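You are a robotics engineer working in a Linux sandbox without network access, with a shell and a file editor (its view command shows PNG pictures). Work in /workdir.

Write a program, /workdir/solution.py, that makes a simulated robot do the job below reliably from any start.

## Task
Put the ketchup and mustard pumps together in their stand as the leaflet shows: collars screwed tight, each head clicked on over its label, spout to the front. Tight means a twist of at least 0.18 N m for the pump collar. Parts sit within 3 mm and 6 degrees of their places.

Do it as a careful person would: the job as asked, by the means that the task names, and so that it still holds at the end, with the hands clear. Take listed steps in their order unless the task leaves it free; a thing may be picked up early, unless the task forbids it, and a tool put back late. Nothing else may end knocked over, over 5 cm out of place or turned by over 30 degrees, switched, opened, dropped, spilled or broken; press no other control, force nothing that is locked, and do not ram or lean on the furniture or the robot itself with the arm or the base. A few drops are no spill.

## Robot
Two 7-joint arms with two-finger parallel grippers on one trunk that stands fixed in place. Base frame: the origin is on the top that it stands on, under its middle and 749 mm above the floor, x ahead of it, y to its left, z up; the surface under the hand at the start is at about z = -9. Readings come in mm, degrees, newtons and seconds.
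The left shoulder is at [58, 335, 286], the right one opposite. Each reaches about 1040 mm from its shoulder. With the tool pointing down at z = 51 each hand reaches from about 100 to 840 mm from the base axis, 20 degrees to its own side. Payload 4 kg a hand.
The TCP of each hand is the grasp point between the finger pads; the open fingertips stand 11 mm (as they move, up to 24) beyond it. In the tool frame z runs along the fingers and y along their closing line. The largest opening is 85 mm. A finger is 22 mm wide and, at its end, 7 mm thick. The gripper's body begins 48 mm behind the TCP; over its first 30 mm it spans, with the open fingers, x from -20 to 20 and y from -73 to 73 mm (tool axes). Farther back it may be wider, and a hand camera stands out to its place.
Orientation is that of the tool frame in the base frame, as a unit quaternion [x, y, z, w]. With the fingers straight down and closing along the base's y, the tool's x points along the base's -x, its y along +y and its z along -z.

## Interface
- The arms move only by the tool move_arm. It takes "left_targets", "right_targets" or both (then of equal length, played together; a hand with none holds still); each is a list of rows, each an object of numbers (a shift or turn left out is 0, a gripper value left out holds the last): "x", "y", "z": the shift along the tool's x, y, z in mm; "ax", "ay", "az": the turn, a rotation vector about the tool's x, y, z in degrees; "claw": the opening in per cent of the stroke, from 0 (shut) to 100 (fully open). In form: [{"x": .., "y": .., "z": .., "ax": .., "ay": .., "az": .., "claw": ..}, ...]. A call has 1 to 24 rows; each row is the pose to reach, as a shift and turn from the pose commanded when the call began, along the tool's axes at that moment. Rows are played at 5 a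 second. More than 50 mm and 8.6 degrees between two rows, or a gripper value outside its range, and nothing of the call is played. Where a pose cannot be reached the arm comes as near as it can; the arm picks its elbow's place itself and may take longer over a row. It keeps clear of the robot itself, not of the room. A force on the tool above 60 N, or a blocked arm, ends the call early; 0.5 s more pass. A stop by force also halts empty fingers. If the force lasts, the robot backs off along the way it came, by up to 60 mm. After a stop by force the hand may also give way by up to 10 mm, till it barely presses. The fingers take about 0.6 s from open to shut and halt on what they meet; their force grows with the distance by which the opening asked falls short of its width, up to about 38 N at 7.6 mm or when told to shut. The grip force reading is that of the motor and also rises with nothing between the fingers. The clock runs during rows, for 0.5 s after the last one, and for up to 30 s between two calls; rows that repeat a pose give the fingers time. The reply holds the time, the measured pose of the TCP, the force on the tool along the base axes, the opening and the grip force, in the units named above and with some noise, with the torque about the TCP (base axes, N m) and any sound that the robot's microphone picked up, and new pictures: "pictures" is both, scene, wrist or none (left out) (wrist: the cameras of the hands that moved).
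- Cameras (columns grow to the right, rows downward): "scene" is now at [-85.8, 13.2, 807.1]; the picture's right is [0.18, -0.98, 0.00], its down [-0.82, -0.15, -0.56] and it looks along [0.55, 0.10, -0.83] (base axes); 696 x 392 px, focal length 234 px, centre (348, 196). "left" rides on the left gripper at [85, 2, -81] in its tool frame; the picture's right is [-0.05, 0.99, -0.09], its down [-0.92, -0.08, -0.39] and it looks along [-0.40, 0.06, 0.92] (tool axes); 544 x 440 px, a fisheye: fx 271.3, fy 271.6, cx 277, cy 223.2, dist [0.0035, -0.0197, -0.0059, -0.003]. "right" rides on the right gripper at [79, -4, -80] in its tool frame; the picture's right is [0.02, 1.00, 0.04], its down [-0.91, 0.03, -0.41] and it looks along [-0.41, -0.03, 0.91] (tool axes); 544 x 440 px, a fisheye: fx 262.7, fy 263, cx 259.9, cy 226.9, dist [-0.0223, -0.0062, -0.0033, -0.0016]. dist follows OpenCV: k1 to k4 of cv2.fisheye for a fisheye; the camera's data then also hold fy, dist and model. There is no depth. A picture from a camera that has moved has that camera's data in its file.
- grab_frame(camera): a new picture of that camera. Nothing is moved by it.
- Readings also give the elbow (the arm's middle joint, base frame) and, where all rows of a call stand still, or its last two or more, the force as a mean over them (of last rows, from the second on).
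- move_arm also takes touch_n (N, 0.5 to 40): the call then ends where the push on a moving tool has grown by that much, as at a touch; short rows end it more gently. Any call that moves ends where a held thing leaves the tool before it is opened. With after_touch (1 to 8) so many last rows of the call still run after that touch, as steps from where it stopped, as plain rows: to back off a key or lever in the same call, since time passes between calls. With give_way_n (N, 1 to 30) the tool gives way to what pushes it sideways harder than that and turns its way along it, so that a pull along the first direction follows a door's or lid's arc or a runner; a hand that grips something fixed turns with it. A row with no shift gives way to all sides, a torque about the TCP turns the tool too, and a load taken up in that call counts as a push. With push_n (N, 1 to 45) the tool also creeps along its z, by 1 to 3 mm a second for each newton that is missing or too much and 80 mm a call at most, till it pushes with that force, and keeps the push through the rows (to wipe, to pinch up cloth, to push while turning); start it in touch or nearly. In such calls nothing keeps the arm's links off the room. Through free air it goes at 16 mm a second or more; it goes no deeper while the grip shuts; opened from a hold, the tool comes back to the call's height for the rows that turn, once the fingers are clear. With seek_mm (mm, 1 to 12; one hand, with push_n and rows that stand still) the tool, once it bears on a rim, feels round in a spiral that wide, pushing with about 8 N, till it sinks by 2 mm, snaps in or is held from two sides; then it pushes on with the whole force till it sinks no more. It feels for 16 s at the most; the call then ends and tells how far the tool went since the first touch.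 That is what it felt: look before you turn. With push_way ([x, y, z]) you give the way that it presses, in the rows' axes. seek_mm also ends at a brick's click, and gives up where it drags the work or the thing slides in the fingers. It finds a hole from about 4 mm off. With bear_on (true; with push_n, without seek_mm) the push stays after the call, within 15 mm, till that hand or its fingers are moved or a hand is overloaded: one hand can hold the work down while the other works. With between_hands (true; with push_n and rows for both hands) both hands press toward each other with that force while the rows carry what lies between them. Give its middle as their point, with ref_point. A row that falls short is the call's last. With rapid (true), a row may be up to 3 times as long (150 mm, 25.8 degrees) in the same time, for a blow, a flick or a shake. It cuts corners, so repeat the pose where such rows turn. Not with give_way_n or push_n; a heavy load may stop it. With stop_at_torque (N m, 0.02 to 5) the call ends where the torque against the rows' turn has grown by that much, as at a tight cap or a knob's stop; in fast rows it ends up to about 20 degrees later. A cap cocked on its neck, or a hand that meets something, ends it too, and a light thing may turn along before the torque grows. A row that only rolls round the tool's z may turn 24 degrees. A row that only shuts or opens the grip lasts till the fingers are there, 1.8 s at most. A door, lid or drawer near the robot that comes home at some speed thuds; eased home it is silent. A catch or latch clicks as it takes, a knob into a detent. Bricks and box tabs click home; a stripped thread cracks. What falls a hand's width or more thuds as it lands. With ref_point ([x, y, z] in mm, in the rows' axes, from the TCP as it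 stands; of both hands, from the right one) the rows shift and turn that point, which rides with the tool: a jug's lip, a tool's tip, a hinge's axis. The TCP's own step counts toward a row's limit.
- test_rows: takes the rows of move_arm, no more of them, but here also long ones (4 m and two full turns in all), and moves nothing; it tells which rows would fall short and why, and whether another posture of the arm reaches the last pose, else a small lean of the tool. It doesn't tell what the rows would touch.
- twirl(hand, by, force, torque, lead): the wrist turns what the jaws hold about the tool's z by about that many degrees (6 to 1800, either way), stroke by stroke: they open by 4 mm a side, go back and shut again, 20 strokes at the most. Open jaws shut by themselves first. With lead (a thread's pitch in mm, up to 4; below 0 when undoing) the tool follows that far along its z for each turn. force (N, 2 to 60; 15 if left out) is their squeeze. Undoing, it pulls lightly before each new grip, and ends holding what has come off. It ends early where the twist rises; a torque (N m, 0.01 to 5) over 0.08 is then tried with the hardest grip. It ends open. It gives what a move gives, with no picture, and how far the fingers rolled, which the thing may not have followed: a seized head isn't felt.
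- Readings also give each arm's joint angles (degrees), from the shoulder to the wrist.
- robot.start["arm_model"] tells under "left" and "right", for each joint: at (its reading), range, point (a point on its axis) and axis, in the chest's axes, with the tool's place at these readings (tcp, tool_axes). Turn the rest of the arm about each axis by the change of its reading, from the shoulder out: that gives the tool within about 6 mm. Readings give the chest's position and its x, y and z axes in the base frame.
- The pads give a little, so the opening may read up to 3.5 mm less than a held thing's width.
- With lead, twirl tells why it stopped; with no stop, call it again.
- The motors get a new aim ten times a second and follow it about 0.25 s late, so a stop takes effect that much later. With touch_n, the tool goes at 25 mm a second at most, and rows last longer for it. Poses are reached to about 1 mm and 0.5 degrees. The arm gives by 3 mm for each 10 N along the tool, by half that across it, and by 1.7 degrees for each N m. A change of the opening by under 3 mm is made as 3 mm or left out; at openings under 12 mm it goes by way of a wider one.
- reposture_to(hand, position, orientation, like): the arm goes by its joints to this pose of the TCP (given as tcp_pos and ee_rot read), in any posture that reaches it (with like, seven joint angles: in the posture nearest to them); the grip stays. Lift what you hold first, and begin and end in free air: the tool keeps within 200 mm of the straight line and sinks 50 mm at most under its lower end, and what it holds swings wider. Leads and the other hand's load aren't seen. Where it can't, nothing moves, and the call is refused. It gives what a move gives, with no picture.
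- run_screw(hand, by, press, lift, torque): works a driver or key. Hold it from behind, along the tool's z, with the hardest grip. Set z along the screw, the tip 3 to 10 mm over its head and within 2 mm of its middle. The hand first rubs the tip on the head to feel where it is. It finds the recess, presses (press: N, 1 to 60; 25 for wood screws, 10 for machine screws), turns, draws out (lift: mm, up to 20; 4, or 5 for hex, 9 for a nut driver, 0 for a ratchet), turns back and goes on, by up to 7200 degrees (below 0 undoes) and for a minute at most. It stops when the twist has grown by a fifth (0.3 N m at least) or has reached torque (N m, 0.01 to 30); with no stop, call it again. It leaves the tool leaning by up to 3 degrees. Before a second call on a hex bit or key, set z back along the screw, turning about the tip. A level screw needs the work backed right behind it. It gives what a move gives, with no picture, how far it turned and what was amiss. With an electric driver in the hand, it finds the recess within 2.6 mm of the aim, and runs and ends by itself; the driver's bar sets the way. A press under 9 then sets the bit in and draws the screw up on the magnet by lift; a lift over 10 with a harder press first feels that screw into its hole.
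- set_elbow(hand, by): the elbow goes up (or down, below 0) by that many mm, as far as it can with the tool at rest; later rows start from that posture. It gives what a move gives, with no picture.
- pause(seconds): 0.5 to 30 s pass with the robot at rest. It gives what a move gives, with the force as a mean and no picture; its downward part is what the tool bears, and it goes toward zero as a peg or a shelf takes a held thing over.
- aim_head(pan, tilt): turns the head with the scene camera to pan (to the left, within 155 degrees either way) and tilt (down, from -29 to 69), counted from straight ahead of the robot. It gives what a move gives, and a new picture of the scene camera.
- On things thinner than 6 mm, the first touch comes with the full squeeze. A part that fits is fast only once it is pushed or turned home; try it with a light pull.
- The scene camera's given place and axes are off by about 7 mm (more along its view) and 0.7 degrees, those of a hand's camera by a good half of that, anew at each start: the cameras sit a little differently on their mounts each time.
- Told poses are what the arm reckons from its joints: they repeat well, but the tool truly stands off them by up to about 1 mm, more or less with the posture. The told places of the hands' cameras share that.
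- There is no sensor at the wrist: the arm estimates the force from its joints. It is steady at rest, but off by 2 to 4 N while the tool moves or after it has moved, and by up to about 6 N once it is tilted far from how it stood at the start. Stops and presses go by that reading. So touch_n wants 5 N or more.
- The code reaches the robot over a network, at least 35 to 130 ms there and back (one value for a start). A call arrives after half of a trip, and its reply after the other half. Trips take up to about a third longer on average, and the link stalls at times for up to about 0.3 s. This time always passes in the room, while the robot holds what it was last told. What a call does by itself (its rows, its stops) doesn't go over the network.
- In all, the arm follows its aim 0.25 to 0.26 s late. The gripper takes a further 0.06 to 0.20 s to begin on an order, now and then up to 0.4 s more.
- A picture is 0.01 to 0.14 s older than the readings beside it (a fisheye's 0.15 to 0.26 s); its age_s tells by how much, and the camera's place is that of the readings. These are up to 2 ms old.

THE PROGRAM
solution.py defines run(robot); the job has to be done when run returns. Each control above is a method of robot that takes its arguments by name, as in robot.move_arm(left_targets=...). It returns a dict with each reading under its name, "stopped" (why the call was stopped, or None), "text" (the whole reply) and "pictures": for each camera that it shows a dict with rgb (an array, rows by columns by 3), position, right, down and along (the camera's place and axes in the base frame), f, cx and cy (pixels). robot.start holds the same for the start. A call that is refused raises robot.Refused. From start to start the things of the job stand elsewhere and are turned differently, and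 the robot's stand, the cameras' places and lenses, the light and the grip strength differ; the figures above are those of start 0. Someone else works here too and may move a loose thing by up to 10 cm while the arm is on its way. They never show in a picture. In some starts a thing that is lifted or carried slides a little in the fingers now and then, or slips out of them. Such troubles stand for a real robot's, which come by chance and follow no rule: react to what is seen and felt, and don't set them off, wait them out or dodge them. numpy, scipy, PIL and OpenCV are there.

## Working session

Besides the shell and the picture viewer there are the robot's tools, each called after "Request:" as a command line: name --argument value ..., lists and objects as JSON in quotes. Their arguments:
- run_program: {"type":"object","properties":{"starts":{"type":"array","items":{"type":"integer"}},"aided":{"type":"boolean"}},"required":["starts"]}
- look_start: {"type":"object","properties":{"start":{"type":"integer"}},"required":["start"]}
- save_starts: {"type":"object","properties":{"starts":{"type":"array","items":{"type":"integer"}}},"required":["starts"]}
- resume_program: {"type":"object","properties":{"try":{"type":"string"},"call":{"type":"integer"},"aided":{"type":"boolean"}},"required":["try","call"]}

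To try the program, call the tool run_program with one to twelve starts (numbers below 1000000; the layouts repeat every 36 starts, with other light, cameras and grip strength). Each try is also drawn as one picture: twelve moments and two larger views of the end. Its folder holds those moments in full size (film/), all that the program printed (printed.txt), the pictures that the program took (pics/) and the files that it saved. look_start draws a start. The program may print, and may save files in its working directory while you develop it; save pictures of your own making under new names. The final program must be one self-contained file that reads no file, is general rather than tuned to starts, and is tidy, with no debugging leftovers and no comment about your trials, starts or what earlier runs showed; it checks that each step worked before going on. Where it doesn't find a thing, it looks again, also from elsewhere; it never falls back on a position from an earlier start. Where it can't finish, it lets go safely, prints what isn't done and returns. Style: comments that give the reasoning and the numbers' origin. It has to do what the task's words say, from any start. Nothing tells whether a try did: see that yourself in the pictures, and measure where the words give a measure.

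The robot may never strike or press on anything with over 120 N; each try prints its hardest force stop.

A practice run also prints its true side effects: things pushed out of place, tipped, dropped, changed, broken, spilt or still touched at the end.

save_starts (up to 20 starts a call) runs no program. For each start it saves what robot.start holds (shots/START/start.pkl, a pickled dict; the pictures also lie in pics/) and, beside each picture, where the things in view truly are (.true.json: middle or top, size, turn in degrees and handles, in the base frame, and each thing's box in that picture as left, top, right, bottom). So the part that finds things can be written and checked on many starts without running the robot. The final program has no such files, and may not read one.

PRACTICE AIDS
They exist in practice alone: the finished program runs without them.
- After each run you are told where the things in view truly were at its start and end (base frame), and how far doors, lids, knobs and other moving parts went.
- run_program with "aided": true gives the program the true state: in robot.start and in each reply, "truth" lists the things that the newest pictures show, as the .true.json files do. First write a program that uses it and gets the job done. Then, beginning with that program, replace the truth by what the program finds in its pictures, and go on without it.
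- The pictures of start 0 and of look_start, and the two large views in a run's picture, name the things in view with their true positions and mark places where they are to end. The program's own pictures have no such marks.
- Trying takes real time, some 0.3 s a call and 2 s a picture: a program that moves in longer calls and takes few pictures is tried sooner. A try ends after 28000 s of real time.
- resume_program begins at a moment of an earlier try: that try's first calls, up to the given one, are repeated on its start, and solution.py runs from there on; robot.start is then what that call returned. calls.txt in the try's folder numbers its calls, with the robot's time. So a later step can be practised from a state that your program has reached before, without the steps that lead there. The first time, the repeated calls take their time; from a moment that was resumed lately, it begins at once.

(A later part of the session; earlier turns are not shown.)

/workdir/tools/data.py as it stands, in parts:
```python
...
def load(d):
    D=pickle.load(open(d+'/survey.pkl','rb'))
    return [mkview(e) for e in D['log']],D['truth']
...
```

Request:
run_program --starts '[2016,2127,2201,2312,2386,2497,2608,2719,2830,2904,3015,3237]'

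```text
start 2016: the program ran to its end; ended at 1026 s after 739 calls; force stops 0; side effects: none; picture: runs/042_start2016/film.png
truly, at the start (base frame, mm): sauce jar middle [663.0, -295.0, 44.0], turned -62.0 degrees; pump lid middle [625.0, -213.0, 8.0], turned 126.0 degrees; pump barrel middle [576.0, -136.0, 51.0], turned 50.0 degrees; pump spring middle [668.0, -69.0, 20.0], turned 55.0 degrees; pump plunger middle [711.0, -176.0, 43.0], turned 6.0 degrees; sauce jar middle [197.0, 253.0, 44.0], turned -59.0 degrees; pump lid middle [254.0, 167.0, 8.0], turned -146.0 degrees; pump barrel middle [352.0, 208.0, 55.0], turned 151.0 degrees; pump spring middle [370.0, 97.0, 20.0], turned -87.0 degrees; pump plunger middle [317.0, 261.0, 43.0], turned 44.0 degrees; pump collar middle [782.0, -188.0, 8.0], turned 124.0 degrees; ketchup pump head middle [782.0, -240.0, 13.0], turned 118.0 degrees; pump collar middle [349.0, 294.0, 8.0], turned -40.0 degrees; mustard pump head middle [302.0, 331.0, 13.0], turned 124.0 degrees; sauce pump leaflet middle [435.0, -430.0, 123.0], turned 116.0 degrees; mustard pump tray middle [284.0, 239.0, 5.0], turned 124.0 degrees
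truly, at the end (base frame, mm): sauce jar middle [453.0, 12.0, 47.0], turned -46.0 degrees; pump lid middle [520.0, -60.0, 102.0], turned 134.0 degrees; pump plunger middle [520.0, -60.0, 119.0], turned 20.0 degrees; sauce jar middle [520.0, -60.0, 47.0], turned -46.0 degrees; pump lid middle [453.0, 12.0, 102.0], turned 134.0 degrees; pump plunger middle [453.0, 13.0, 119.0], turned 30.0 degrees; pump collar middle [453.0, 12.0, 117.0], turned 7.0 degrees; ketchup pump head middle [548.0, -34.0, 170.0], turned 133.0 degrees; pump collar middle [520.0, -60.0, 117.0], turned 139.0 degrees; mustard pump head middle [481.0, 38.0, 171.0], turned 133.0 degrees; sauce pump leaflet middle [435.0, -430.0, 123.0], turned 116.0 degrees
Setback: the collar is not where it should be.
Both pumps are put together.

start 2127: the program ran to its end; ended at 1018 s after 712 calls; force stops 0; side effects: none; picture: runs/042_start2127/film.png
truly, at the start (base frame, mm): sauce jar middle [696.0, -297.0, 45.0], turned -46.0 degrees; pump lid middle [631.0, -230.0, 10.0], turned 119.0 degrees; pump barrel middle [507.0, -211.0, 51.0], turned -124.0 degrees; pump spring middle [521.0, -270.0, 22.0], turned -40.0 degrees; pump plunger middle [719.0, -185.0, 44.0], turned 91.0 degrees; sauce jar middle [177.0, 270.0, 41.0], turned -35.0 degrees; pump lid middle [247.0, 17.0, 10.0], turned 137.0 degrees; pump barrel middle [134.0, 79.0, 55.0], turned -95.0 degrees; pump spring middle [106.0, 189.0, 22.0], turned 161.0 degrees; pump plunger middle [278.0, 121.0, 44.0], turned 108.0 degrees; pump collar middle [764.0, -146.0, 10.0], turned 30.0 degrees; ketchup pump head middle [784.0, -208.0, 15.0], turned 139.0 degrees; pump collar middle [332.0, 152.0, 10.0], turned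 2.0 degrees; mustard pump head middle [245.0, 181.0, 15.0], turned 140.0 degrees; sauce pump stand middle [428.0, -89.0, 22.0], turned 133.0 degrees; sauce pump leaflet middle [463.0, -540.0, 120.0], turned 123.0 degrees
truly, at the end (base frame, mm): sauce jar middle [395.0, -54.0, 48.0], turned -47.0 degrees; pump lid middle [459.0, -123.0, 100.0], turned 133.0 degrees; pump barrel middle [459.0, -122.0, 66.0], turned -103.0 degrees; pump plunger middle [459.0, -122.0, 116.0], turned 107.0 degrees; sauce jar middle [460.0, -123.0, 48.0], turned -47.0 degrees; pump lid middle [395.0, -54.0, 100.0], turned 133.0 degrees; pump plunger middle [395.0, -54.0, 116.0], turned 104.0 degrees; pump collar middle [459.0, -123.0, 115.0], turned 15.0 degrees; ketchup pump head middle [486.0, -97.0, 165.0], turned 133.0 degrees; pump collar middle [395.0, -54.0, 115.0], turned -9.0 degrees; mustard pump head middle [422.0, -29.0, 165.0], turned 132.0 degrees; sauce pump leaflet middle [463.0, -540.0, 120.0], turned 123.0 degrees
Both pumps are put together.

start 2201: the program ran to its end; ended at 1088 s after 771 calls; force stops 0; side effects: none; picture: runs/042_start2201/film.png
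truly, at the start (base frame, mm): sauce jar middle [682.0, -306.0, 50.0], turned 118.0 degrees; pump lid middle [593.0, -238.0, 13.0], turned -52.0 degrees; pump barrel middle [482.0, -236.0, 57.0], turned 37.0 degrees; pump spring middle [314.0, 172.0, 30.0], turned -64.0 degrees; pump plunger middle [692.0, -225.0, 49.0], turned -96.0 degrees; sauce jar middle [204.0, 138.0, 50.0], turned -24.0 degrees; pump lid middle [275.0, 69.0, 13.0], turned -46.0 degrees; pump barrel middle [179.0, 314.0, 57.0], turned -152.0 degrees; pump spring middle [75.0, 145.0, 26.0], turned 18.0 degrees; pump plunger middle [785.0, -187.0, 49.0], turned 92.0 degrees; pump collar middle [751.0, -158.0, 13.0], turned 112.0 degrees; ketchup pump head middle [849.0, -280.0, 10.0], turned -4.0 degrees; pump collar middle [363.0, 194.0, 13.0], turned -61.0 degrees; mustard pump head middle [289.0, 240.0, 18.0], turned 132.0 degrees; sauce pump stand middle [416.0, -77.0, 26.0], turned 139.0 degrees; sauce pump leaflet middle [380.0, -459.0, 125.0], turned 150.0 degrees
truly, at the end (base frame, mm): sauce jar middle [454.0, -109.0, 53.0], turned 139.0 degrees; pump lid middle [453.0, -109.0, 109.0], turned -41.0 degrees; pump plunger middle [377.0, -44.0, 126.0], turned -78.0 degrees; sauce jar middle [378.0, -44.0, 53.0], turned -41.0 degrees; pump lid middle [377.0, -44.0, 109.0], turned -41.0 degrees; pump plunger middle [453.0, -109.0, 126.0], turned 112.0 degrees; pump collar middle [453.0, -109.0, 124.0], turned -117.0 degrees; ketchup pump head middle [478.0, -80.0, 178.0], turned 139.0 degrees; pump collar middle [377.0, -45.0, 124.0], turned 32.0 degrees; mustard pump head middle [403.0, -15.0, 178.0], turned 139.0 degrees; sauce pump leaflet middle [380.0, -459.0, 125.0], turned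 150.0 degrees
Setback: the jar is not where it should be.
Both pumps are put together.

start 2312: the program ran to its end; ended at 1081 s after 751 calls; force stops 0; side effects: none; picture: runs/042_start2312/film.png
truly, at the start (base frame, mm): sauce jar middle [712.0, -311.0, 45.0], turned 134.0 degrees; pump lid middle [632.0, -94.0, 6.0], turned 133.0 degrees; pump barrel middle [610.0, -229.0, 55.0], turned -141.0 degrees; pump spring middle [328.0, 198.0, 26.0], turned 175.0 degrees; pump plunger middle [764.0, -217.0, 44.0], turned 155.0 degrees; sauce jar middle [146.0, 258.0, 41.0], turned -61.0 degrees; pump lid middle [278.0, 107.0, 10.0], turned -109.0 degrees; pump barrel middle [305.0, 336.0, 51.0], turned -133.0 degrees; pump spring middle [380.0, 335.0, 22.0], turned -9.0 degrees; pump plunger middle [707.0, -239.0, 44.0], turned 153.0 degrees; pump collar middle [782.0, -170.0, 9.0], turned 95.0 degrees; ketchup pump head middle [824.0, -252.0, 14.0], turned 129.0 degrees; pump collar middle [371.0, 229.0, 9.0], turned 44.0 degrees; mustard pump head middle [306.0, 264.0, 14.0], turned 130.0 degrees; sauce pump leaflet middle [423.0, -477.0, 123.0], turned 130.0 degrees; sauce pump stand middle [460.0, -43.0, 22.0], turned 133.0 degrees
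truly, at the end (base frame, mm): sauce jar middle [428.0, -9.0, 47.0], turned 133.0 degrees; pump lid middle [492.0, -77.0, 101.0], turned 133.0 degrees; pump plunger middle [492.0, -77.0, 117.0], turned 165.0 degrees; sauce jar middle [493.0, -77.0, 47.0], turned -47.0 degrees; pump lid middle [427.0, -10.0, 101.0], turned -47.0 degrees; pump plunger middle [428.0, -9.0, 117.0], turned -151.0 degrees; pump collar middle [492.0, -77.0, 116.0], turned -117.0 degrees; ketchup pump head middle [520.0, -52.0, 166.0], turned 133.0 degrees; pump collar middle [427.0, -10.0, 116.0], turned 77.0 degrees; mustard pump head middle [455.0, 16.0, 166.0], turned 133.0 degrees; sauce pump leaflet middle [423.0, -477.0, 123.0], turned 130.0 degrees
Setback: the lid is not where it should be.
Both pumps are put together.

start 2386: the program ran to its end; ended at 1100 s after 722 calls; force stops 0; side effects: none; picture: runs/042_start2386/film.png
truly, at the start (base frame, mm): sauce jar middle [629.0, -352.0, 46.0], turned -37.0 degrees; pump lid middle [551.0, -269.0, 9.0], turned -73.0 degrees; pump barrel middle [510.0, -191.0, 52.0], turned 151.0 degrees; pump spring middle [635.0, -114.0, 22.0], turned 61.0 degrees; pump plunger middle [659.0, -248.0, 45.0], turned -56.0 degrees; sauce jar middle [178.0, 193.0, 46.0], turned -52.0 degrees; pump lid middle [240.0, 1.0, 5.0], turned -59.0 degrees; pump barrel middle [241.0, 141.0, 56.0], turned -154.0 degrees; pump spring middle [449.0, 125.0, 22.0], turned -126.0 degrees; pump plunger middle [287.0, 217.0, 45.0], turned 141.0 degrees; pump collar middle [703.0, -221.0, 9.0], turned 127.0 degrees; ketchup pump head middle [727.0, -392.0, 6.0], turned -31.0 degrees; pump collar middle [332.0, 227.0, 9.0], turned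 129.0 degrees; mustard pump head middle [270.0, 287.0, 14.0], turned 126.0 degrees; sauce pump leaflet middle [413.0, -480.0, 120.0], turned 141.0 degrees; ketchup pump tray middle [628.0, -273.0, 7.0], turned 129.0 degrees
truly, at the end (base frame, mm): sauce jar middle [380.0, -43.0, 48.0], turned -52.0 degrees; pump lid middle [440.0, -120.0, 103.0], turned -51.0 degrees; pump barrel middle [440.0, -120.0, 68.0], turned 158.0 degrees; pump plunger middle [380.0, -43.0, 120.0], turned -14.0 degrees; sauce jar middle [441.0, -120.0, 48.0], turned -51.0 degrees; pump lid middle [380.0, -43.0, 103.0], turned -51.0 degrees; pump barrel middle [379.0, -44.0, 68.0], turned -139.0 degrees; pump plunger middle [441.0, -120.0, 120.0], turned 121.0 degrees; pump collar middle [440.0, -120.0, 119.0], turned 2.0 degrees; ketchup pump head middle [471.0, -96.0, 171.0], turned 128.0 degrees; pump collar middle [380.0, -43.0, 119.0], turned -112.0 degrees; mustard pump head middle [410.0, -18.0, 171.0], turned 129.0 degrees; sauce pump leaflet middle [413.0, -480.0, 120.0], turned 141.0 degrees
Both pumps are put together.

start 2497: the program ran to its end; ended at 1087 s after 724 calls; force stops 0; side effects: none; picture: runs/042_start2497/film.png
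truly, at the start (base frame, mm): sauce jar middle [477.0, -300.0, 45.0], turned 93.0 degrees; pump lid middle [486.0, -199.0, 9.0], turned 80.0 degrees; pump barrel middle [502.0, -406.0, 52.0], turned -178.0 degrees; pump spring middle [525.0, -102.0, 22.0], turned 56.0 degrees; pump plunger middle [587.0, -268.0, 45.0], turned 99.0 degrees; sauce jar middle [487.0, 365.0, 45.0], turned 80.0 degrees; pump lid middle [490.0, 268.0, 9.0], turned -102.0 degrees; pump barrel middle [658.0, 456.0, 52.0], turned 163.0 degrees; pump spring middle [521.0, 165.0, 22.0], turned -4.0 degrees; pump plunger middle [591.0, 314.0, 45.0], turned -128.0 degrees; pump collar middle [659.0, -113.0, 5.0], turned 128.0 degrees; ketchup pump head middle [606.0, -337.0, 14.0], turned 84.0 degrees; pump collar middle [648.0, 293.0, 9.0], turned -153.0 degrees; mustard pump head middle [622.0, 378.0, 14.0], turned 86.0 degrees; sauce pump stand middle [497.0, 28.0, 22.0], turned 91.0 degrees; sauce pump leaflet middle [266.0, -316.0, 122.0], turned 86.0 degrees
truly, at the end (base frame, mm): sauce jar middle [497.0, -21.0, 48.0], turned 91.0 degrees; pump lid middle [498.0, -20.0, 103.0], turned 91.0 degrees; pump plunger middle [498.0, -20.0, 120.0], turned 121.0 degrees; sauce jar middle [497.0, 77.0, 48.0], turned 91.0 degrees; pump lid middle [496.0, 77.0, 103.0], turned -89.0 degrees; pump plunger middle [497.0, 77.0, 120.0], turned -156.0 degrees; pump collar middle [496.0, 77.0, 118.0], turned -18.0 degrees; ketchup pump head middle [537.0, -19.0, 171.0], turned 91.0 degrees; pump collar middle [498.0, -20.0, 118.0], turned 37.0 degrees; mustard pump head middle [536.0, 77.0, 170.0], turned 90.0 degrees; sauce pump leaflet middle [266.0, -316.0, 122.0], turned 86.0 degrees
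Both pumps are put together.

start 2608: the program ran to its end; ended at 1032 s after 720 calls; force stops 0; side effects: none; picture: runs/042_start2608/film.png
truly, at the start (base frame, mm): sauce jar middle [809.0, -232.0, 42.0], turned 146.0 degrees; pump lid middle [603.0, -208.0, 11.0], turned -126.0 degrees; pump barrel middle [571.0, -116.0, 52.0], turned -119.0 degrees; pump spring middle [706.0, -168.0, 26.0], turned -29.0 degrees; pump plunger middle [744.0, -235.0, 45.0], turned 160.0 degrees; sauce jar middle [147.0, 174.0, 46.0], turned 142.0 degrees; pump lid middle [216.0, 124.0, 10.0], turned 134.0 degrees; pump barrel middle [131.0, 256.0, 52.0], turned -21.0 degrees; pump spring middle [245.0, -32.0, 23.0], turned 50.0 degrees; pump plunger middle [233.0, 235.0, 45.0], turned -74.0 degrees; pump collar middle [730.0, -90.0, 10.0], turned -18.0 degrees; ketchup pump head middle [773.0, -161.0, 15.0], turned 145.0 degrees; pump collar middle [400.0, 155.0, 6.0], turned 44.0 degrees; mustard pump head middle [219.0, 277.0, 15.0], turned 139.0 degrees; sauce pump stand middle [423.0, -60.0, 23.0], turned 132.0 degrees; ketchup pump tray middle [683.0, -176.0, 8.0], turned 145.0 degrees
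truly, at the end (base frame, mm): sauce jar middle [455.0, -95.0, 49.0], turned -48.0 degrees; pump lid middle [455.0, -96.0, 102.0], turned -47.0 degrees; pump plunger middle [389.0, -24.0, 119.0], turned -155.0 degrees; sauce jar middle [390.0, -24.0, 49.0], turned 132.0 degrees; pump lid middle [389.0, -25.0, 102.0], turned 132.0 degrees; pump plunger middle [455.0, -95.0, 119.0], turned -123.0 degrees; pump collar middle [455.0, -96.0, 117.0], turned 48.0 degrees; ketchup pump head middle [483.0, -70.0, 169.0], turned 132.0 degrees; pump collar middle [389.0, -25.0, 117.0], turned 78.0 degrees; mustard pump head middle [417.0, 1.0, 169.0], turned 133.0 degrees; sauce pump leaflet middle [492.0, -503.0, 118.0], turned 149.0 degrees
Both pumps are put together.

start 2719: the program ran to its end; ended at 1082 s after 711 calls; force stops 0; side effects: none; picture: runs/042_start2719/film.png
truly, at the start (base frame, mm): sauce jar middle [679.0, -309.0, 49.0], turned -43.0 degrees; pump lid middle [620.0, -266.0, 13.0], turned -43.0 degrees; pump barrel middle [772.0, -91.0, 56.0], turned -112.0 degrees; pump spring middle [596.0, -42.0, 26.0], turned -179.0 degrees; pump plunger middle [707.0, -196.0, 48.0], turned -95.0 degrees; sauce jar middle [193.0, 163.0, 49.0], turned -48.0 degrees; pump lid middle [255.0, 101.0, 13.0], turned -37.0 degrees; pump barrel middle [435.0, 239.0, 56.0], turned 103.0 degrees; pump spring middle [144.0, 234.0, 26.0], turned -80.0 degrees; pump plunger middle [307.0, 189.0, 48.0], turned 23.0 degrees; pump collar middle [747.0, -155.0, 13.0], turned -25.0 degrees; ketchup pump head middle [772.0, -222.0, 18.0], turned 137.0 degrees; pump collar middle [355.0, 233.0, 13.0], turned -21.0 degrees; mustard pump head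 middle [282.0, 254.0, 18.0], turned 132.0 degrees; sauce pump leaflet middle [460.0, -424.0, 123.0], turned 143.0 degrees; mustard pump tray middle [279.0, 163.0, 11.0], turned 132.0 degrees
truly, at the end (base frame, mm): sauce jar middle [461.0, -60.0, 52.0], turned -45.0 degrees; pump lid middle [460.0, -60.0, 105.0], turned -45.0 degrees; pump barrel middle [460.0, -60.0, 71.0], turned -99.0 degrees; pump plunger middle [461.0, -60.0, 122.0], turned -75.0 degrees; sauce jar middle [394.0, 9.0, 52.0], turned -46.0 degrees; pump lid middle [393.0, 9.0, 105.0], turned -46.0 degrees; pump barrel middle [393.0, 9.0, 71.0], turned 87.0 degrees; pump plunger middle [393.0, 10.0, 122.0], turned 8.0 degrees; pump collar middle [460.0, -60.0, 120.0], turned 103.0 degrees; ketchup pump head middle [488.0, -33.0, 171.0], turned 135.0 degrees; pump collar middle [393.0, 9.0, 120.0], turned 81.0 degrees; mustard pump head middle [420.0, 36.0, 172.0], turned 135.0 degrees; sauce pump leaflet middle [460.0, -424.0, 123.0], turned 143.0 degrees
Both pumps are put together.

start 2830: the program ran to its end; ended at 1044 s after 713 calls; force stops 0; side effects: none; picture: runs/042_start2830/film.png
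truly, at the start (base frame, mm): sauce jar middle [663.0, -355.0, 48.0], turned -43.0 degrees; pump lid middle [570.0, -303.0, 12.0], turned 148.0 degrees; pump barrel middle [628.0, -75.0, 55.0], turned -109.0 degrees; pump spring middle [522.0, -175.0, 24.0], turned -166.0 degrees; pump plunger middle [219.0, 152.0, 47.0], turned 40.0 degrees; sauce jar middle [41.0, 181.0, 44.0], turned -49.0 degrees; pump lid middle [254.0, 100.0, 12.0], turned 147.0 degrees; pump barrel middle [234.0, 353.0, 55.0], turned 9.0 degrees; pump spring middle [675.0, -245.0, 28.0], turned -83.0 degrees; pump plunger middle [304.0, 186.0, 47.0], turned -177.0 degrees; pump collar middle [707.0, -215.0, 12.0], turned 163.0 degrees; ketchup pump head middle [746.0, -254.0, 17.0], turned 152.0 degrees; pump collar middle [346.0, 214.0, 12.0], turned -176.0 degrees; mustard pump head middle [278.0, 253.0, 17.0], turned 133.0 degrees; sauce pump stand middle [403.0, -76.0, 24.0], turned 131.0 degrees; mustard pump tray middle [276.0, 159.0, 9.0], turned 133.0 degrees
truly, at the end (base frame, mm): sauce jar middle [435.0, -114.0, 51.0], turned -49.0 degrees; pump lid middle [434.0, -114.0, 106.0], turned 131.0 degrees; pump barrel middle [371.0, -39.0, 71.0], turned -97.0 degrees; pump plunger middle [372.0, -39.0, 123.0], turned 52.0 degrees; sauce jar middle [371.0, -39.0, 51.0], turned -49.0 degrees; pump lid middle [371.0, -40.0, 106.0], turned 131.0 degrees; pump barrel middle [434.0, -114.0, 71.0], turned -38.0 degrees; pump plunger middle [434.0, -113.0, 123.0], turned 167.0 degrees; pump collar middle [434.0, -114.0, 122.0], turned 122.0 degrees; ketchup pump head middle [463.0, -88.0, 174.0], turned 131.0 degrees; pump collar middle [371.0, -40.0, 122.0], turned 176.0 degrees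; mustard pump head middle [400.0, -14.0, 174.0], turned 131.0 degrees; sauce pump leaflet middle [424.0, -525.0, 123.0], turned 138.0 degrees
Both pumps are put together.

start 2904: the program ran to its end; ended at 1067 s after 745 calls; force stops 0; side effects: none; picture: runs/042_start2904/film.png
truly, at the start (base frame, mm): sauce jar middle [597.0, -381.0, 46.0], turned -68.0 degrees; pump lid middle [584.0, -276.0, 10.0], turned -83.0 degrees; pump barrel middle [752.0, -279.0, 57.0], turned -82.0 degrees; pump spring middle [445.0, -225.0, 22.0], turned -64.0 degrees; pump plunger middle [684.0, -296.0, 45.0], turned -178.0 degrees; sauce jar middle [180.0, 159.0, 46.0], turned -47.0 degrees; pump lid middle [227.0, 89.0, 10.0], turned -40.0 degrees; pump barrel middle [406.0, 209.0, 53.0], turned 137.0 degrees; pump spring middle [166.0, 276.0, 22.0], turned -119.0 degrees; pump plunger middle [278.0, 205.0, 45.0], turned 74.0 degrees; pump collar middle [556.0, -134.0, 6.0], turned -79.0 degrees; ketchup pump head middle [731.0, -350.0, 15.0], turned 110.0 degrees; pump collar middle [351.0, 200.0, 10.0], turned -151.0 degrees; mustard pump head middle [272.0, 247.0, 15.0], turned 125.0 degrees; sauce pump leaflet middle [416.0, -477.0, 118.0], turned 131.0 degrees; mustard pump tray middle [257.0, 154.0, 7.0], turned 125.0 degrees
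truly, at the end (base frame, mm): sauce jar middle [372.0, -32.0, 49.0], turned -50.0 degrees; pump lid middle [434.0, -111.0, 105.0], turned -50.0 degrees; pump barrel middle [371.0, -34.0, 69.0], turned -42.0 degrees; pump plunger middle [372.0, -33.0, 122.0], turned -138.0 degrees; sauce jar middle [434.0, -110.0, 49.0], turned -50.0 degrees; pump lid middle [371.0, -33.0, 105.0], turned -50.0 degrees; pump plunger middle [434.0, -110.0, 121.0], turned 55.0 degrees; pump collar middle [371.0, -33.0, 120.0], turned -102.0 degrees; ketchup pump head middle [464.0, -86.0, 173.0], turned 130.0 degrees; pump collar middle [434.0, -111.0, 120.0], turned -141.0 degrees; mustard pump head middle [402.0, -8.0, 172.0], turned 130.0 degrees; sauce pump leaflet middle [416.0, -477.0, 118.0], turned 131.0 degrees
Setback: the right arm did not get through: stopped in row 1 (right hand): the held thing left the tool; the commanded pose is now the measured one.
Both pumps are put together.

start 3015: the program ran to its end; ended at 1904 s after 1044 calls; force stops 0; side effects: sp jar1 is still touched; picture: runs/042_start3015/film.png
truly, at the start (base frame, mm): sauce jar middle [453.0, -215.0, 43.0], turned -79.0 degrees; pump lid middle [450.0, -88.0, 7.0], turned -84.0 degrees; pump barrel middle [586.0, -111.0, 54.0], turned 79.0 degrees; pump spring middle [458.0, -9.0, 20.0], turned 95.0 degrees; pump plunger middle [562.0, -147.0, 42.0], turned 132.0 degrees; sauce jar middle [502.0, 457.0, 43.0], turned -91.0 degrees; pump lid middle [508.0, 363.0, 7.0], turned -91.0 degrees; pump barrel middle [532.0, 561.0, 50.0], turned 166.0 degrees; pump spring middle [657.0, 274.0, 20.0], turned -145.0 degrees; pump plunger middle [612.0, 415.0, 42.0], turned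 -45.0 degrees; pump collar middle [592.0, -185.0, 7.0], turned 7.0 degrees; ketchup pump head middle [448.0, -311.0, 4.0], turned -65.0 degrees; pump collar middle [663.0, 410.0, 7.0], turned 12.0 degrees; mustard pump head middle [637.0, 481.0, 12.0], turned 91.0 degrees; sauce pump leaflet middle [215.0, -62.0, 119.0], turned 97.0 degrees; mustard pump tray middle [573.0, 414.0, 5.0], turned 91.0 degrees
truly, at the end (base frame, mm): sauce jar middle [494.0, 86.0, 46.0], turned -94.0 degrees; pump lid middle [450.0, -88.0, 8.0], turned -84.0 degrees; pump barrel middle [585.0, -112.0, 54.0], turned 79.0 degrees; pump spring middle [458.0, -9.0, 20.0], turned 95.0 degrees; pump plunger middle [562.0, -147.0, 42.0], turned 132.0 degrees; sauce jar middle [374.0, 616.0, 294.0], turned -48.0 degrees; pump lid middle [508.0, 363.0, 7.0], turned -91.0 degrees; pump barrel middle [532.0, 561.0, 50.0], turned 166.0 degrees; pump spring middle [657.0, 274.0, 20.0], turned -145.0 degrees; pump plunger middle [612.0, 415.0, 42.0], turned -45.0 degrees; pump collar middle [592.0, -185.0, 7.0], turned 7.0 degrees; ketchup pump head middle [448.0, -311.0, 4.0], turned -65.0 degrees; pump collar middle [663.0, 410.0, 7.0], turned 12.0 degrees; mustard pump head middle [637.0, 481.0, 12.0], turned 91.0 degrees; mustard pump tray middle [573.0, 414.0, 5.0], turned 91.0 degrees
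Setback: the jar is not where it should be.
Setback: no jar is in sight and in reach.
Setback: no jar is in sight and in reach.
Setback: no jar is in sight and in reach.
Setback: no jar is in sight and in reach.
Setback: no jar is in sight and in reach.
Setback: no jar is in sight and in reach.
Setback: no jar is in sight and in reach.
Setback: no jar is in sight and in reach.
Setback: no jar is in sight and in reach.
Not done: building in the mustard pump's jar; building in the ketchup pump's lid; building in the mustard pump's lid; building in the ketchup pump's barrel; building in the mustard pump's barrel; building in the ketchup pump's spring; building in the mustard pump's spring; building in the ketchup pump's plunger; building in the mustard pump's plunger; building in the ketchup pump's collar; building in the mustard pump's collar; building in the ketchup pump's head; building in the mustard pump's head; setting the mustard head straight; setting the ketchup head straight.

start 3237: the program ran to its end; ended at 1063 s after 755 calls; force stops 0; side effects: none; picture: runs/042_start3237/film.png
truly, at the start (base frame, mm): sauce jar middle [759.0, -347.0, 51.0], turned -43.0 degrees; pump lid middle [666.0, -256.0, 15.0], turned 147.0 degrees; pump barrel middle [700.0, -1.0, 58.0], turned 52.0 degrees; pump spring middle [651.0, -120.0, 27.0], turned -87.0 degrees; pump plunger middle [779.0, -241.0, 50.0], turned 103.0 degrees; sauce jar middle [235.0, 143.0, 51.0], turned -46.0 degrees; pump lid middle [309.0, 76.0, 15.0], turned 133.0 degrees; pump barrel middle [286.0, 380.0, 58.0], turned -62.0 degrees; pump spring middle [380.0, 326.0, 27.0], turned 102.0 degrees; pump plunger middle [338.0, 160.0, 50.0], turned -83.0 degrees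; pump collar middle [817.0, -158.0, 15.0], turned -124.0 degrees; ketchup pump head middle [846.0, -239.0, 20.0], turned 139.0 degrees; pump collar middle [415.0, 203.0, 15.0], turned -95.0 degrees; mustard pump head middle [328.0, 236.0, 20.0], turned 137.0 degrees; mustard pump tray middle [332.0, 143.0, 12.0], turned 137.0 degrees; sauce pump stand middle [477.0, -26.0, 27.0], turned 138.0 degrees
truly, at the end (base frame, mm): sauce jar middle [513.0, -59.0, 54.0], turned -42.0 degrees; pump lid middle [513.0, -60.0, 108.0], turned 138.0 degrees; pump plunger middle [513.0, -59.0, 125.0], turned 139.0 degrees; sauce jar middle [441.0, 7.0, 54.0], turned -42.0 degrees; pump lid middle [441.0, 7.0, 108.0], turned 139.0 degrees; pump plunger middle [441.0, 7.0, 125.0], turned -106.0 degrees; pump collar middle [513.0, -60.0, 123.0], turned -30.0 degrees; ketchup pump head middle [539.0, -31.0, 175.0], turned 138.0 degrees; pump collar middle [441.0, 7.0, 123.0], turned -38.0 degrees; mustard pump head middle [467.0, 35.0, 175.0], turned 138.0 degrees; sauce pump leaflet middle [504.0, -426.0, 128.0], turned 123.0 degrees
Setback: the jar is not where it should be.
Both pumps are put together.
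```

```bash
cd /workdir; ls runs/042_start3015 runs/042_start3015/film; ls runs/042_start3015/pics | wc -l; sed -n 95,165p runs/042_start3015/calls.txt | cut -c1-220
```

```text
runs/042_start3015:
calls.txt
film
film.png
pics
printed.txt
solution.py

runs/042_start3015/film:
00_0s.png
01_58s.png
02_95s.png
03_198s.png
04_277s.png
05_449s.png
06_619s.png
07_898s.png
08_1052s.png
09_1301s.png
10_1538s.png
11_1904s.png
622
95 150.5 s test_rows
96 151.7 s move_arm
97 151.7 s test_rows
98 153.5 s move_arm
99 154.3 s move_arm
100 154.6 s test_rows
101 156.2 s move_arm
102 157.0 s move_arm
103 157.3 s test_rows
104 158.5 s move_arm
105 160.9 s move_arm
106 162.8 s move_arm
107 162.9 s test_rows
108 164.5 s move_arm
109 164.6 s test_rows
110 166.4 s move_arm
111 166.5 s test_rows
112 169.5 s move_arm
113 169.6 s test_rows
114 170.7 s move_arm
115 171.5 s move_arm
116 171.8 s test_rows
117 173.2 s move_arm
118 173.9 s move_arm
119 174.2 s test_rows
120 175.3 s move_arm
121 177.3 s move_arm
122 179.5 s move_arm
123 182.4 s move_arm
124 183.9 s move_arm
125 185.3 s move_arm
126 185.4 s test_rows
127 186.8 s move_arm
128 187.6 s move_arm
129 187.7 s test_rows
130 189.3 s move_arm
131 190.1 s move_arm
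132 190.3 s test_rows
133 191.9 s move_arm
134 192.0 s test_rows
135 197.5 s move_arm
136 197.6 s test_rows
137 199.9 s move_arm
138 200.0 s test_rows
139 201.6 s move_arm
140 202.4 s move_arm
141 202.6 s test_rows
142 204.2 s move_arm
143 205.0 s move_arm
144 205.3 s test_rows
145 206.5 s move_arm
146 208.8 s move_arm
147 210.2 s move_arm
148 210.3 s test_rows
149 211.9 s move_arm
150 212.0 s test_rows
151 213.9 s move_arm
152 214.0 s test_rows
153 216.8 s move_arm
154 216.9 s test_rows
155 218.0 s move_arm
156 218.8 s move_arm
157 219.0 s test_rows
158 220.4 s move_arm
159 221.2 s move_arm
160 221.4 s test_rows
161 222.6 s move_arm
162 224.6 s move_arm
163 226.3 s move_arm
164 229.4 s move_arm
165 232.4 s move_arm
```

View /workdir/runs/042_start3015/film.png

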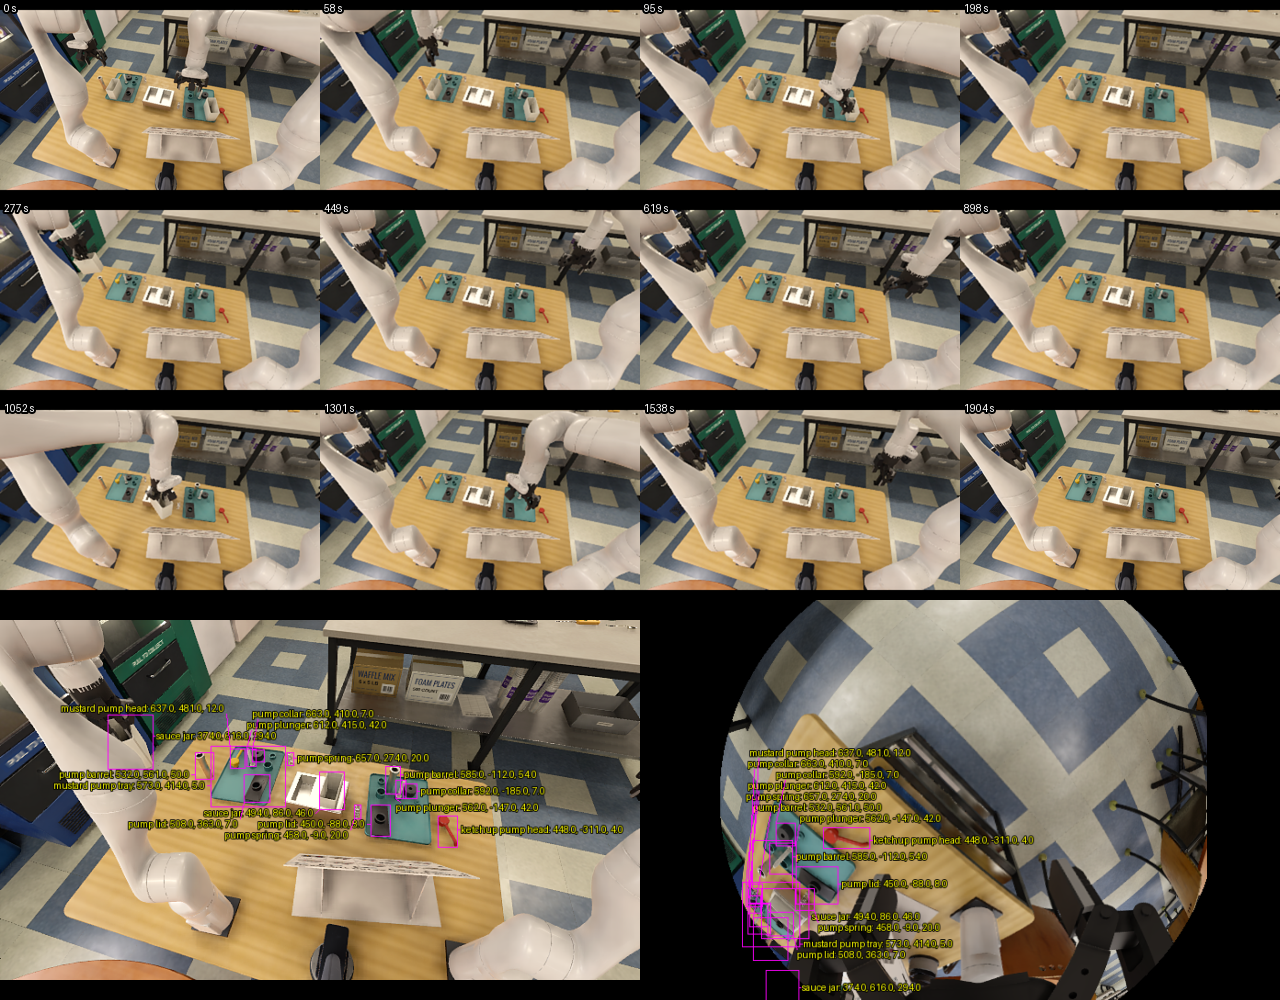

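```bash
cd /workdir && sed -n 165,185p runs/042_start3015/calls.txt | tr '\n' ';'; echo; ls runs/042_start3015/pics/*.png | sed -n 28,52p | xargs -n1 basename | tr '\n' ' '; echo; F=$(ls runs/042_start3015/pics/*.png | sed -n 36,43p); python3 tools/mont.py m.png 4 0.68 $F; for f in $F; do python3 -c "
import json,sys; j=json.load(open('${f%.png}.json')); print('$(basename $f)',j['position'])"; done; cat src/05_hand.py; sed -n 175,250p src/60_plan.py
```

```text
165 232.4 s move_arm;166 238.2 s move_arm;167 238.3 s test_rows;168 240.2 s move_arm;169 241.0 s move_arm;170 241.1 s test_rows;171 243.3 s move_arm;172 244.6 s move_arm;173 244.8 s test_rows;174 246.6 s move_arm;175 246.6 s test_rows;176 249.0 s move_arm;177 250.5 s move_arm;178 250.6 s test_rows;179 252.9 s move_arm;180 254.2 s move_arm;181 254.2 s test_rows;182 256.5 s move_arm;183 257.8 s move_arm;184 257.9 s test_rows;185 260.7 s move_arm;
1005_right.png 100_right.png 1012_right.png 1015_right.png 1018_right.png 1021_right.png 1026_left.png 1029_left.png 1032_left.png 1035_left.png 1038_left.png 1041_left.png 1044_left.png 1047_left.png 104_right.png 1050_left.png 1053_left.png 1056_left.png 1059_left.png 1063_left.png 1068_right.png 1071_right.png 1074_right.png 1077_right.png 107_right.png 
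1032_left.png [703.1, 603.4, 401.9]
1035_left.png [801.9, 321.5, 413.7]
1038_left.png [767.2, 170.2, 410.0]
1041_left.png [652.3, -83.9, 407.2]
1044_left.png [408.2, -0.1, 383.2]
1047_left.png [224.2, 30.8, 395.8]
104_right.png [629.5, -212.6, 373.4]
1050_left.png [328.6, 88.8, 394.9]
# ---------------------------------------------------------------- the hand's shape

STROKE = 85.0
PIECES_IN_SIGHT = 9     # the fingers and the palm; the other pieces lie behind the hand's own camera


def finger_reach(opening):
    """How far the fingertips stand beyond the TCP: 11 mm open, 24 shut, swinging on 57 mm links."""
    return np.sqrt(57.15 ** 2 - (opening / 2 - 5.6) ** 2) - 32.6


def along_outline(corners, step):
    """Points at most `step` apart round a closed outline, its corners among them."""
    corners = np.asarray(corners, float)
    return np.vstack([np.linspace(a, b, int(norm(b - a) / step) + 1, endpoint=False)
                      for a, b in zip(corners, np.roll(corners, -1, 0))])


@functools.lru_cache(None)
def hand_pieces(opening):
    """The hand as convex pieces, each a cloud of surface points in the tool frame.

    The sizes are those of the robot's description, the rest as one hand's camera sees the other.
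    """
    pad, tip = opening / 2, finger_reach(opening)

    def prism(outline, x_from, x_to, step):
        rim = along_outline(outline, step)
        return np.array([(x, y, z) for x in np.linspace(x_from, x_to, int((x_to - x_from) / step) + 2) for y, z in rim])

    finger = [
        prism([(pad, tip), (pad + 7, tip), (pad + 13, tip - 5), (pad + 15, tip - 38), (pad, tip - 38)], -11, 11, 4),
        prism([(pad + 2, tip - 38), (pad + 15, tip - 35), (pad + 33, tip - 47), (pad + 33, tip - 57),
               (pad + 2, tip - 52)], -14, 14, 6),
        prism([(pad + 1, tip - 40), (pad + 14, tip - 40), (pad + 14, tip - 50), (20, -82), (6, -76)], -20, 20, 6),
        prism([(pad + 20, tip - 50), (pad + 33, tip - 50), (74, tip - 92), (58, tip - 98)], -14, 14, 6),
    ]
    body = [prism([(-22, -62), (22, -62), (44, -80), (44, -140), (-44, -140), (-44, -80)], -38, 38, 8),
            prism([(-22, -74), (22, -74), (22, -130), (-22, -130)], -60, 104, 8),     # the camera on its bracket
            prism([(-46, -130), (46, -130), (46, -190), (-46, -190)], -42, 82, 16)]    # the wrist
    return finger + [piece * [1, -1, 1] for piece in finger] + body
            down = self.arm.arc(corners[-1], end)
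            if self.arm.reaches(across + down) and all(self.room(pose, opening, held, enough=margin + 1) > margin
                                                       for pose in across):
                return self.arm.arc(start, corners[0]), across, down
        return None

    @staticmethod
    def let_go_height(part, tool, grip):
        """How far above its seat the fingers have to let go of a part. tool: their pose in the part's frame."""
        step = STEP_OF[part.kind]
        lowest = tool.outer(hand_cloud(round(grip.width)))[:, 2].min()
        return max(part.scale * (step.ledge - step.home) + 2 - lowest, 0)

    def settings(self, part, grip, bay):
        """The ways to set a gripped part in, the best first: cost, its turn in the seat, the tool's pose over it."""
        step, found = STEP_OF[part.kind], []
        entry, let_go = part.scale * (step.entry - step.home), self.let_go_height(part, grip.tool, grip)
        for yaw in range(0, 360, part.kind.symmetry or 30):
            tool = self.scene.seat(part.kind, bay) @ Pose(rot=about_z(yaw)) @ grip.tool
            cost = max(self.strain(tool.shifted(rise * UP)) for rise in (let_go, entry))
            if cost < np.inf:
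                cost += squeeze_cost(self.room(tool.shifted((let_go + 7) * UP), grip.opening))
                found.append((cost, yaw, tool.shifted((entry + OVERLOOK) * UP)))
        return sorted((setting for setting in found if setting[0] < np.inf), key=lambda setting: setting[0])

    def pickups(self, part, choices, failed, limit, but=()):
        """Those of some grips, with their costs, that can be taken where the part is. failed: tool poses to shun."""
        for cost, grip in choices:
            tool = part.pose @ grip.tool
            slope = np.degrees(np.arcsin(abs(tool.rot[2, 1]) - 1e-9))    # of the closing line
            if tool.lean < MOST_LEAN:
                failures = sum(arm is self.arm and norm(tool.pos - pose.pos) < 25 and tool.angle_to(pose) < 25
                               for arm, pose in failed)
                cost += tool.lean / 16 + slope / 3 + self.strain(tool) + 6 * failures
                if cost < limit() and part.distance(tool.outer(hand_cloud(round(grip.opening)))).min() > 1:
                    cost += squeeze_cost(self.room(tool, grip.opening, but=(part, *but)))
                    if cost < limit() and self.way(self.arm.resting_pose, tool.shifted(130 * UP), grip.opening):
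                        yield cost, grip

    def best_plan(self, part, bay, failed, limit):
        """The cheapest plan to bring a part to a bay, if one costs less than limit."""
        best = None
        for lean in LEANS:
            choices = grips(part, lean) if abs(lean) / 8 < limit and not (part.fallen and part.kind in HEADS) else []
            choices.sort(key=lambda choice: choice[0] + self.strain(part.pose @ choice[1].tool))
            for cost, grip in self.pickups(part, choices, failed, lambda: limit):
                held, raised = part.at(grip.tool.inverse()), (part.pose @ grip.tool).shifted(FIRST_LIFT * UP)
                for more, _, over in self.settings(part, grip, bay)[:3]:
                    if cost + more < limit and self.way(raised, over, grip.width, held):
                        limit = cost + more
                        best = Plan(limit, self.arm, part, grip, bay)
        return best

    def best_shift(self, part, failed, limit):
        """The cheapest way just to pick a part up, as a plan without a bay. Best is a grip that can right it."""
        best, choices = None, shifting_grips(part) or [choice for lean in LEANS for choice in grips(part, lean)]
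        if part.kind in HEADS:
            choices = [(cost + least_tilt(part, grip) / 5, grip) for cost, grip in choices]
        for limit, grip in self.pickups(part, choices, failed, lambda: limit):
            best = Plan(limit, self.arm, part, grip, None)
        return best

    def put_downs(self, held, grip):
        """Where a held part can be put down, upright first: the part as it would rest there, and the tool's pose."""
        places = self.scene.free_places()
        for rest in RESTS[held.kind]:
            found = []
            for place, yaw in itertools.product(places, range(0, 360, 30)):
                part = self.scene.resting(held.kind, rest, Pose(place, about_z(yaw)))
                part.pose = part.pose.shifted((place - part.skin.mean(0)) * (1, 1, 0))
                tool = part.pose @ held.pose.inverse()
                if tool.lean < MOST_LEAN and (cost := self.strain(tool)) < np.inf:
                    room = self.room(tool, grip.opening, held, enough=20)
                    found.append((cost + squeeze_cost(room) + (20 - room) / 10, part, tool))
            yield from (entry[1:] for entry in sorted(found, key=lambda entry: entry[0])[:30] if entry[0] < np.inf)
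```

View /workdir/m.png

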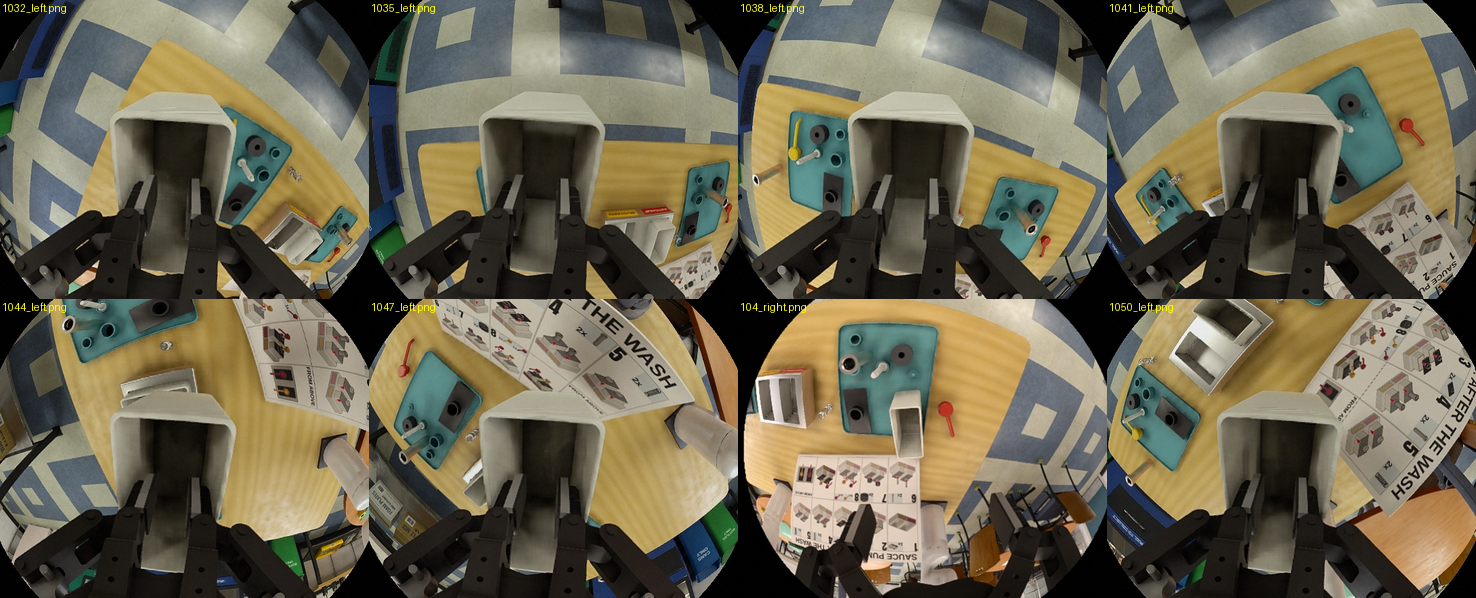

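```bash
cd /workdir && cmp solution.py solution_042.py && echo same && ls runs/042_start3015 && sed -n 130,185p runs/042_start3015/calls.txt | cut -c1-200 && cat runs/042_start3015/printed.txt | head -30
```

```text
same
calls.txt
film
film.png
pics
printed.txt
solution.py
130 189.3 s move_arm
131 190.1 s move_arm
132 190.3 s test_rows
133 191.9 s move_arm
134 192.0 s test_rows
135 197.5 s move_arm
136 197.6 s test_rows
137 199.9 s move_arm
138 200.0 s test_rows
139 201.6 s move_arm
140 202.4 s move_arm
141 202.6 s test_rows
142 204.2 s move_arm
143 205.0 s move_arm
144 205.3 s test_rows
145 206.5 s move_arm
146 208.8 s move_arm
147 210.2 s move_arm
148 210.3 s test_rows
149 211.9 s move_arm
150 212.0 s test_rows
151 213.9 s move_arm
152 214.0 s test_rows
153 216.8 s move_arm
154 216.9 s test_rows
155 218.0 s move_arm
156 218.8 s move_arm
157 219.0 s test_rows
158 220.4 s move_arm
159 221.2 s move_arm
160 221.4 s test_rows
161 222.6 s move_arm
162 224.6 s move_arm
163 226.3 s move_arm
164 229.4 s move_arm
165 232.4 s move_arm
166 238.2 s move_arm
167 238.3 s test_rows
168 240.2 s move_arm
169 241.0 s move_arm
170 241.1 s test_rows
171 243.3 s move_arm
172 244.6 s move_arm
173 244.8 s test_rows
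174 246.6 s move_arm
175 246.6 s test_rows
176 249.0 s move_arm
177 250.5 s move_arm
178 250.6 s test_rows
179 252.9 s move_arm
180 254.2 s move_arm
181 254.2 s test_rows
182 256.5 s move_arm
183 257.8 s move_arm
184 257.9 s test_rows
185 260.7 s move_arm
Setback: the jar is not where it should be.
Setback: no jar is in sight and in reach.
Setback: no jar is in sight and in reach.
Setback: no jar is in sight and in reach.
Setback: no jar is in sight and in reach.
Setback: no jar is in sight and in reach.
Setback: no jar is in sight and in reach.
Setback: no jar is in sight and in reach.
Setback: no jar is in sight and in reach.
Setback: no jar is in sight and in reach.
Not done: building in the mustard pump's jar; building in the ketchup pump's lid; building in the mustard pump's lid; building in the ketchup pump's barrel; building in the mustard pump's barrel; building in the ketchup pump's spring; building in the mustard pump's spring; building in the ketchup pump's plunger; building in the mustard pump's plunger; building in the ketchup pump's collar; building in the mustard pump's collar; building in the ketchup pump's head; building in the mustard pump's head; setting the mustard head straight; setting the ketchup head straight.
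```

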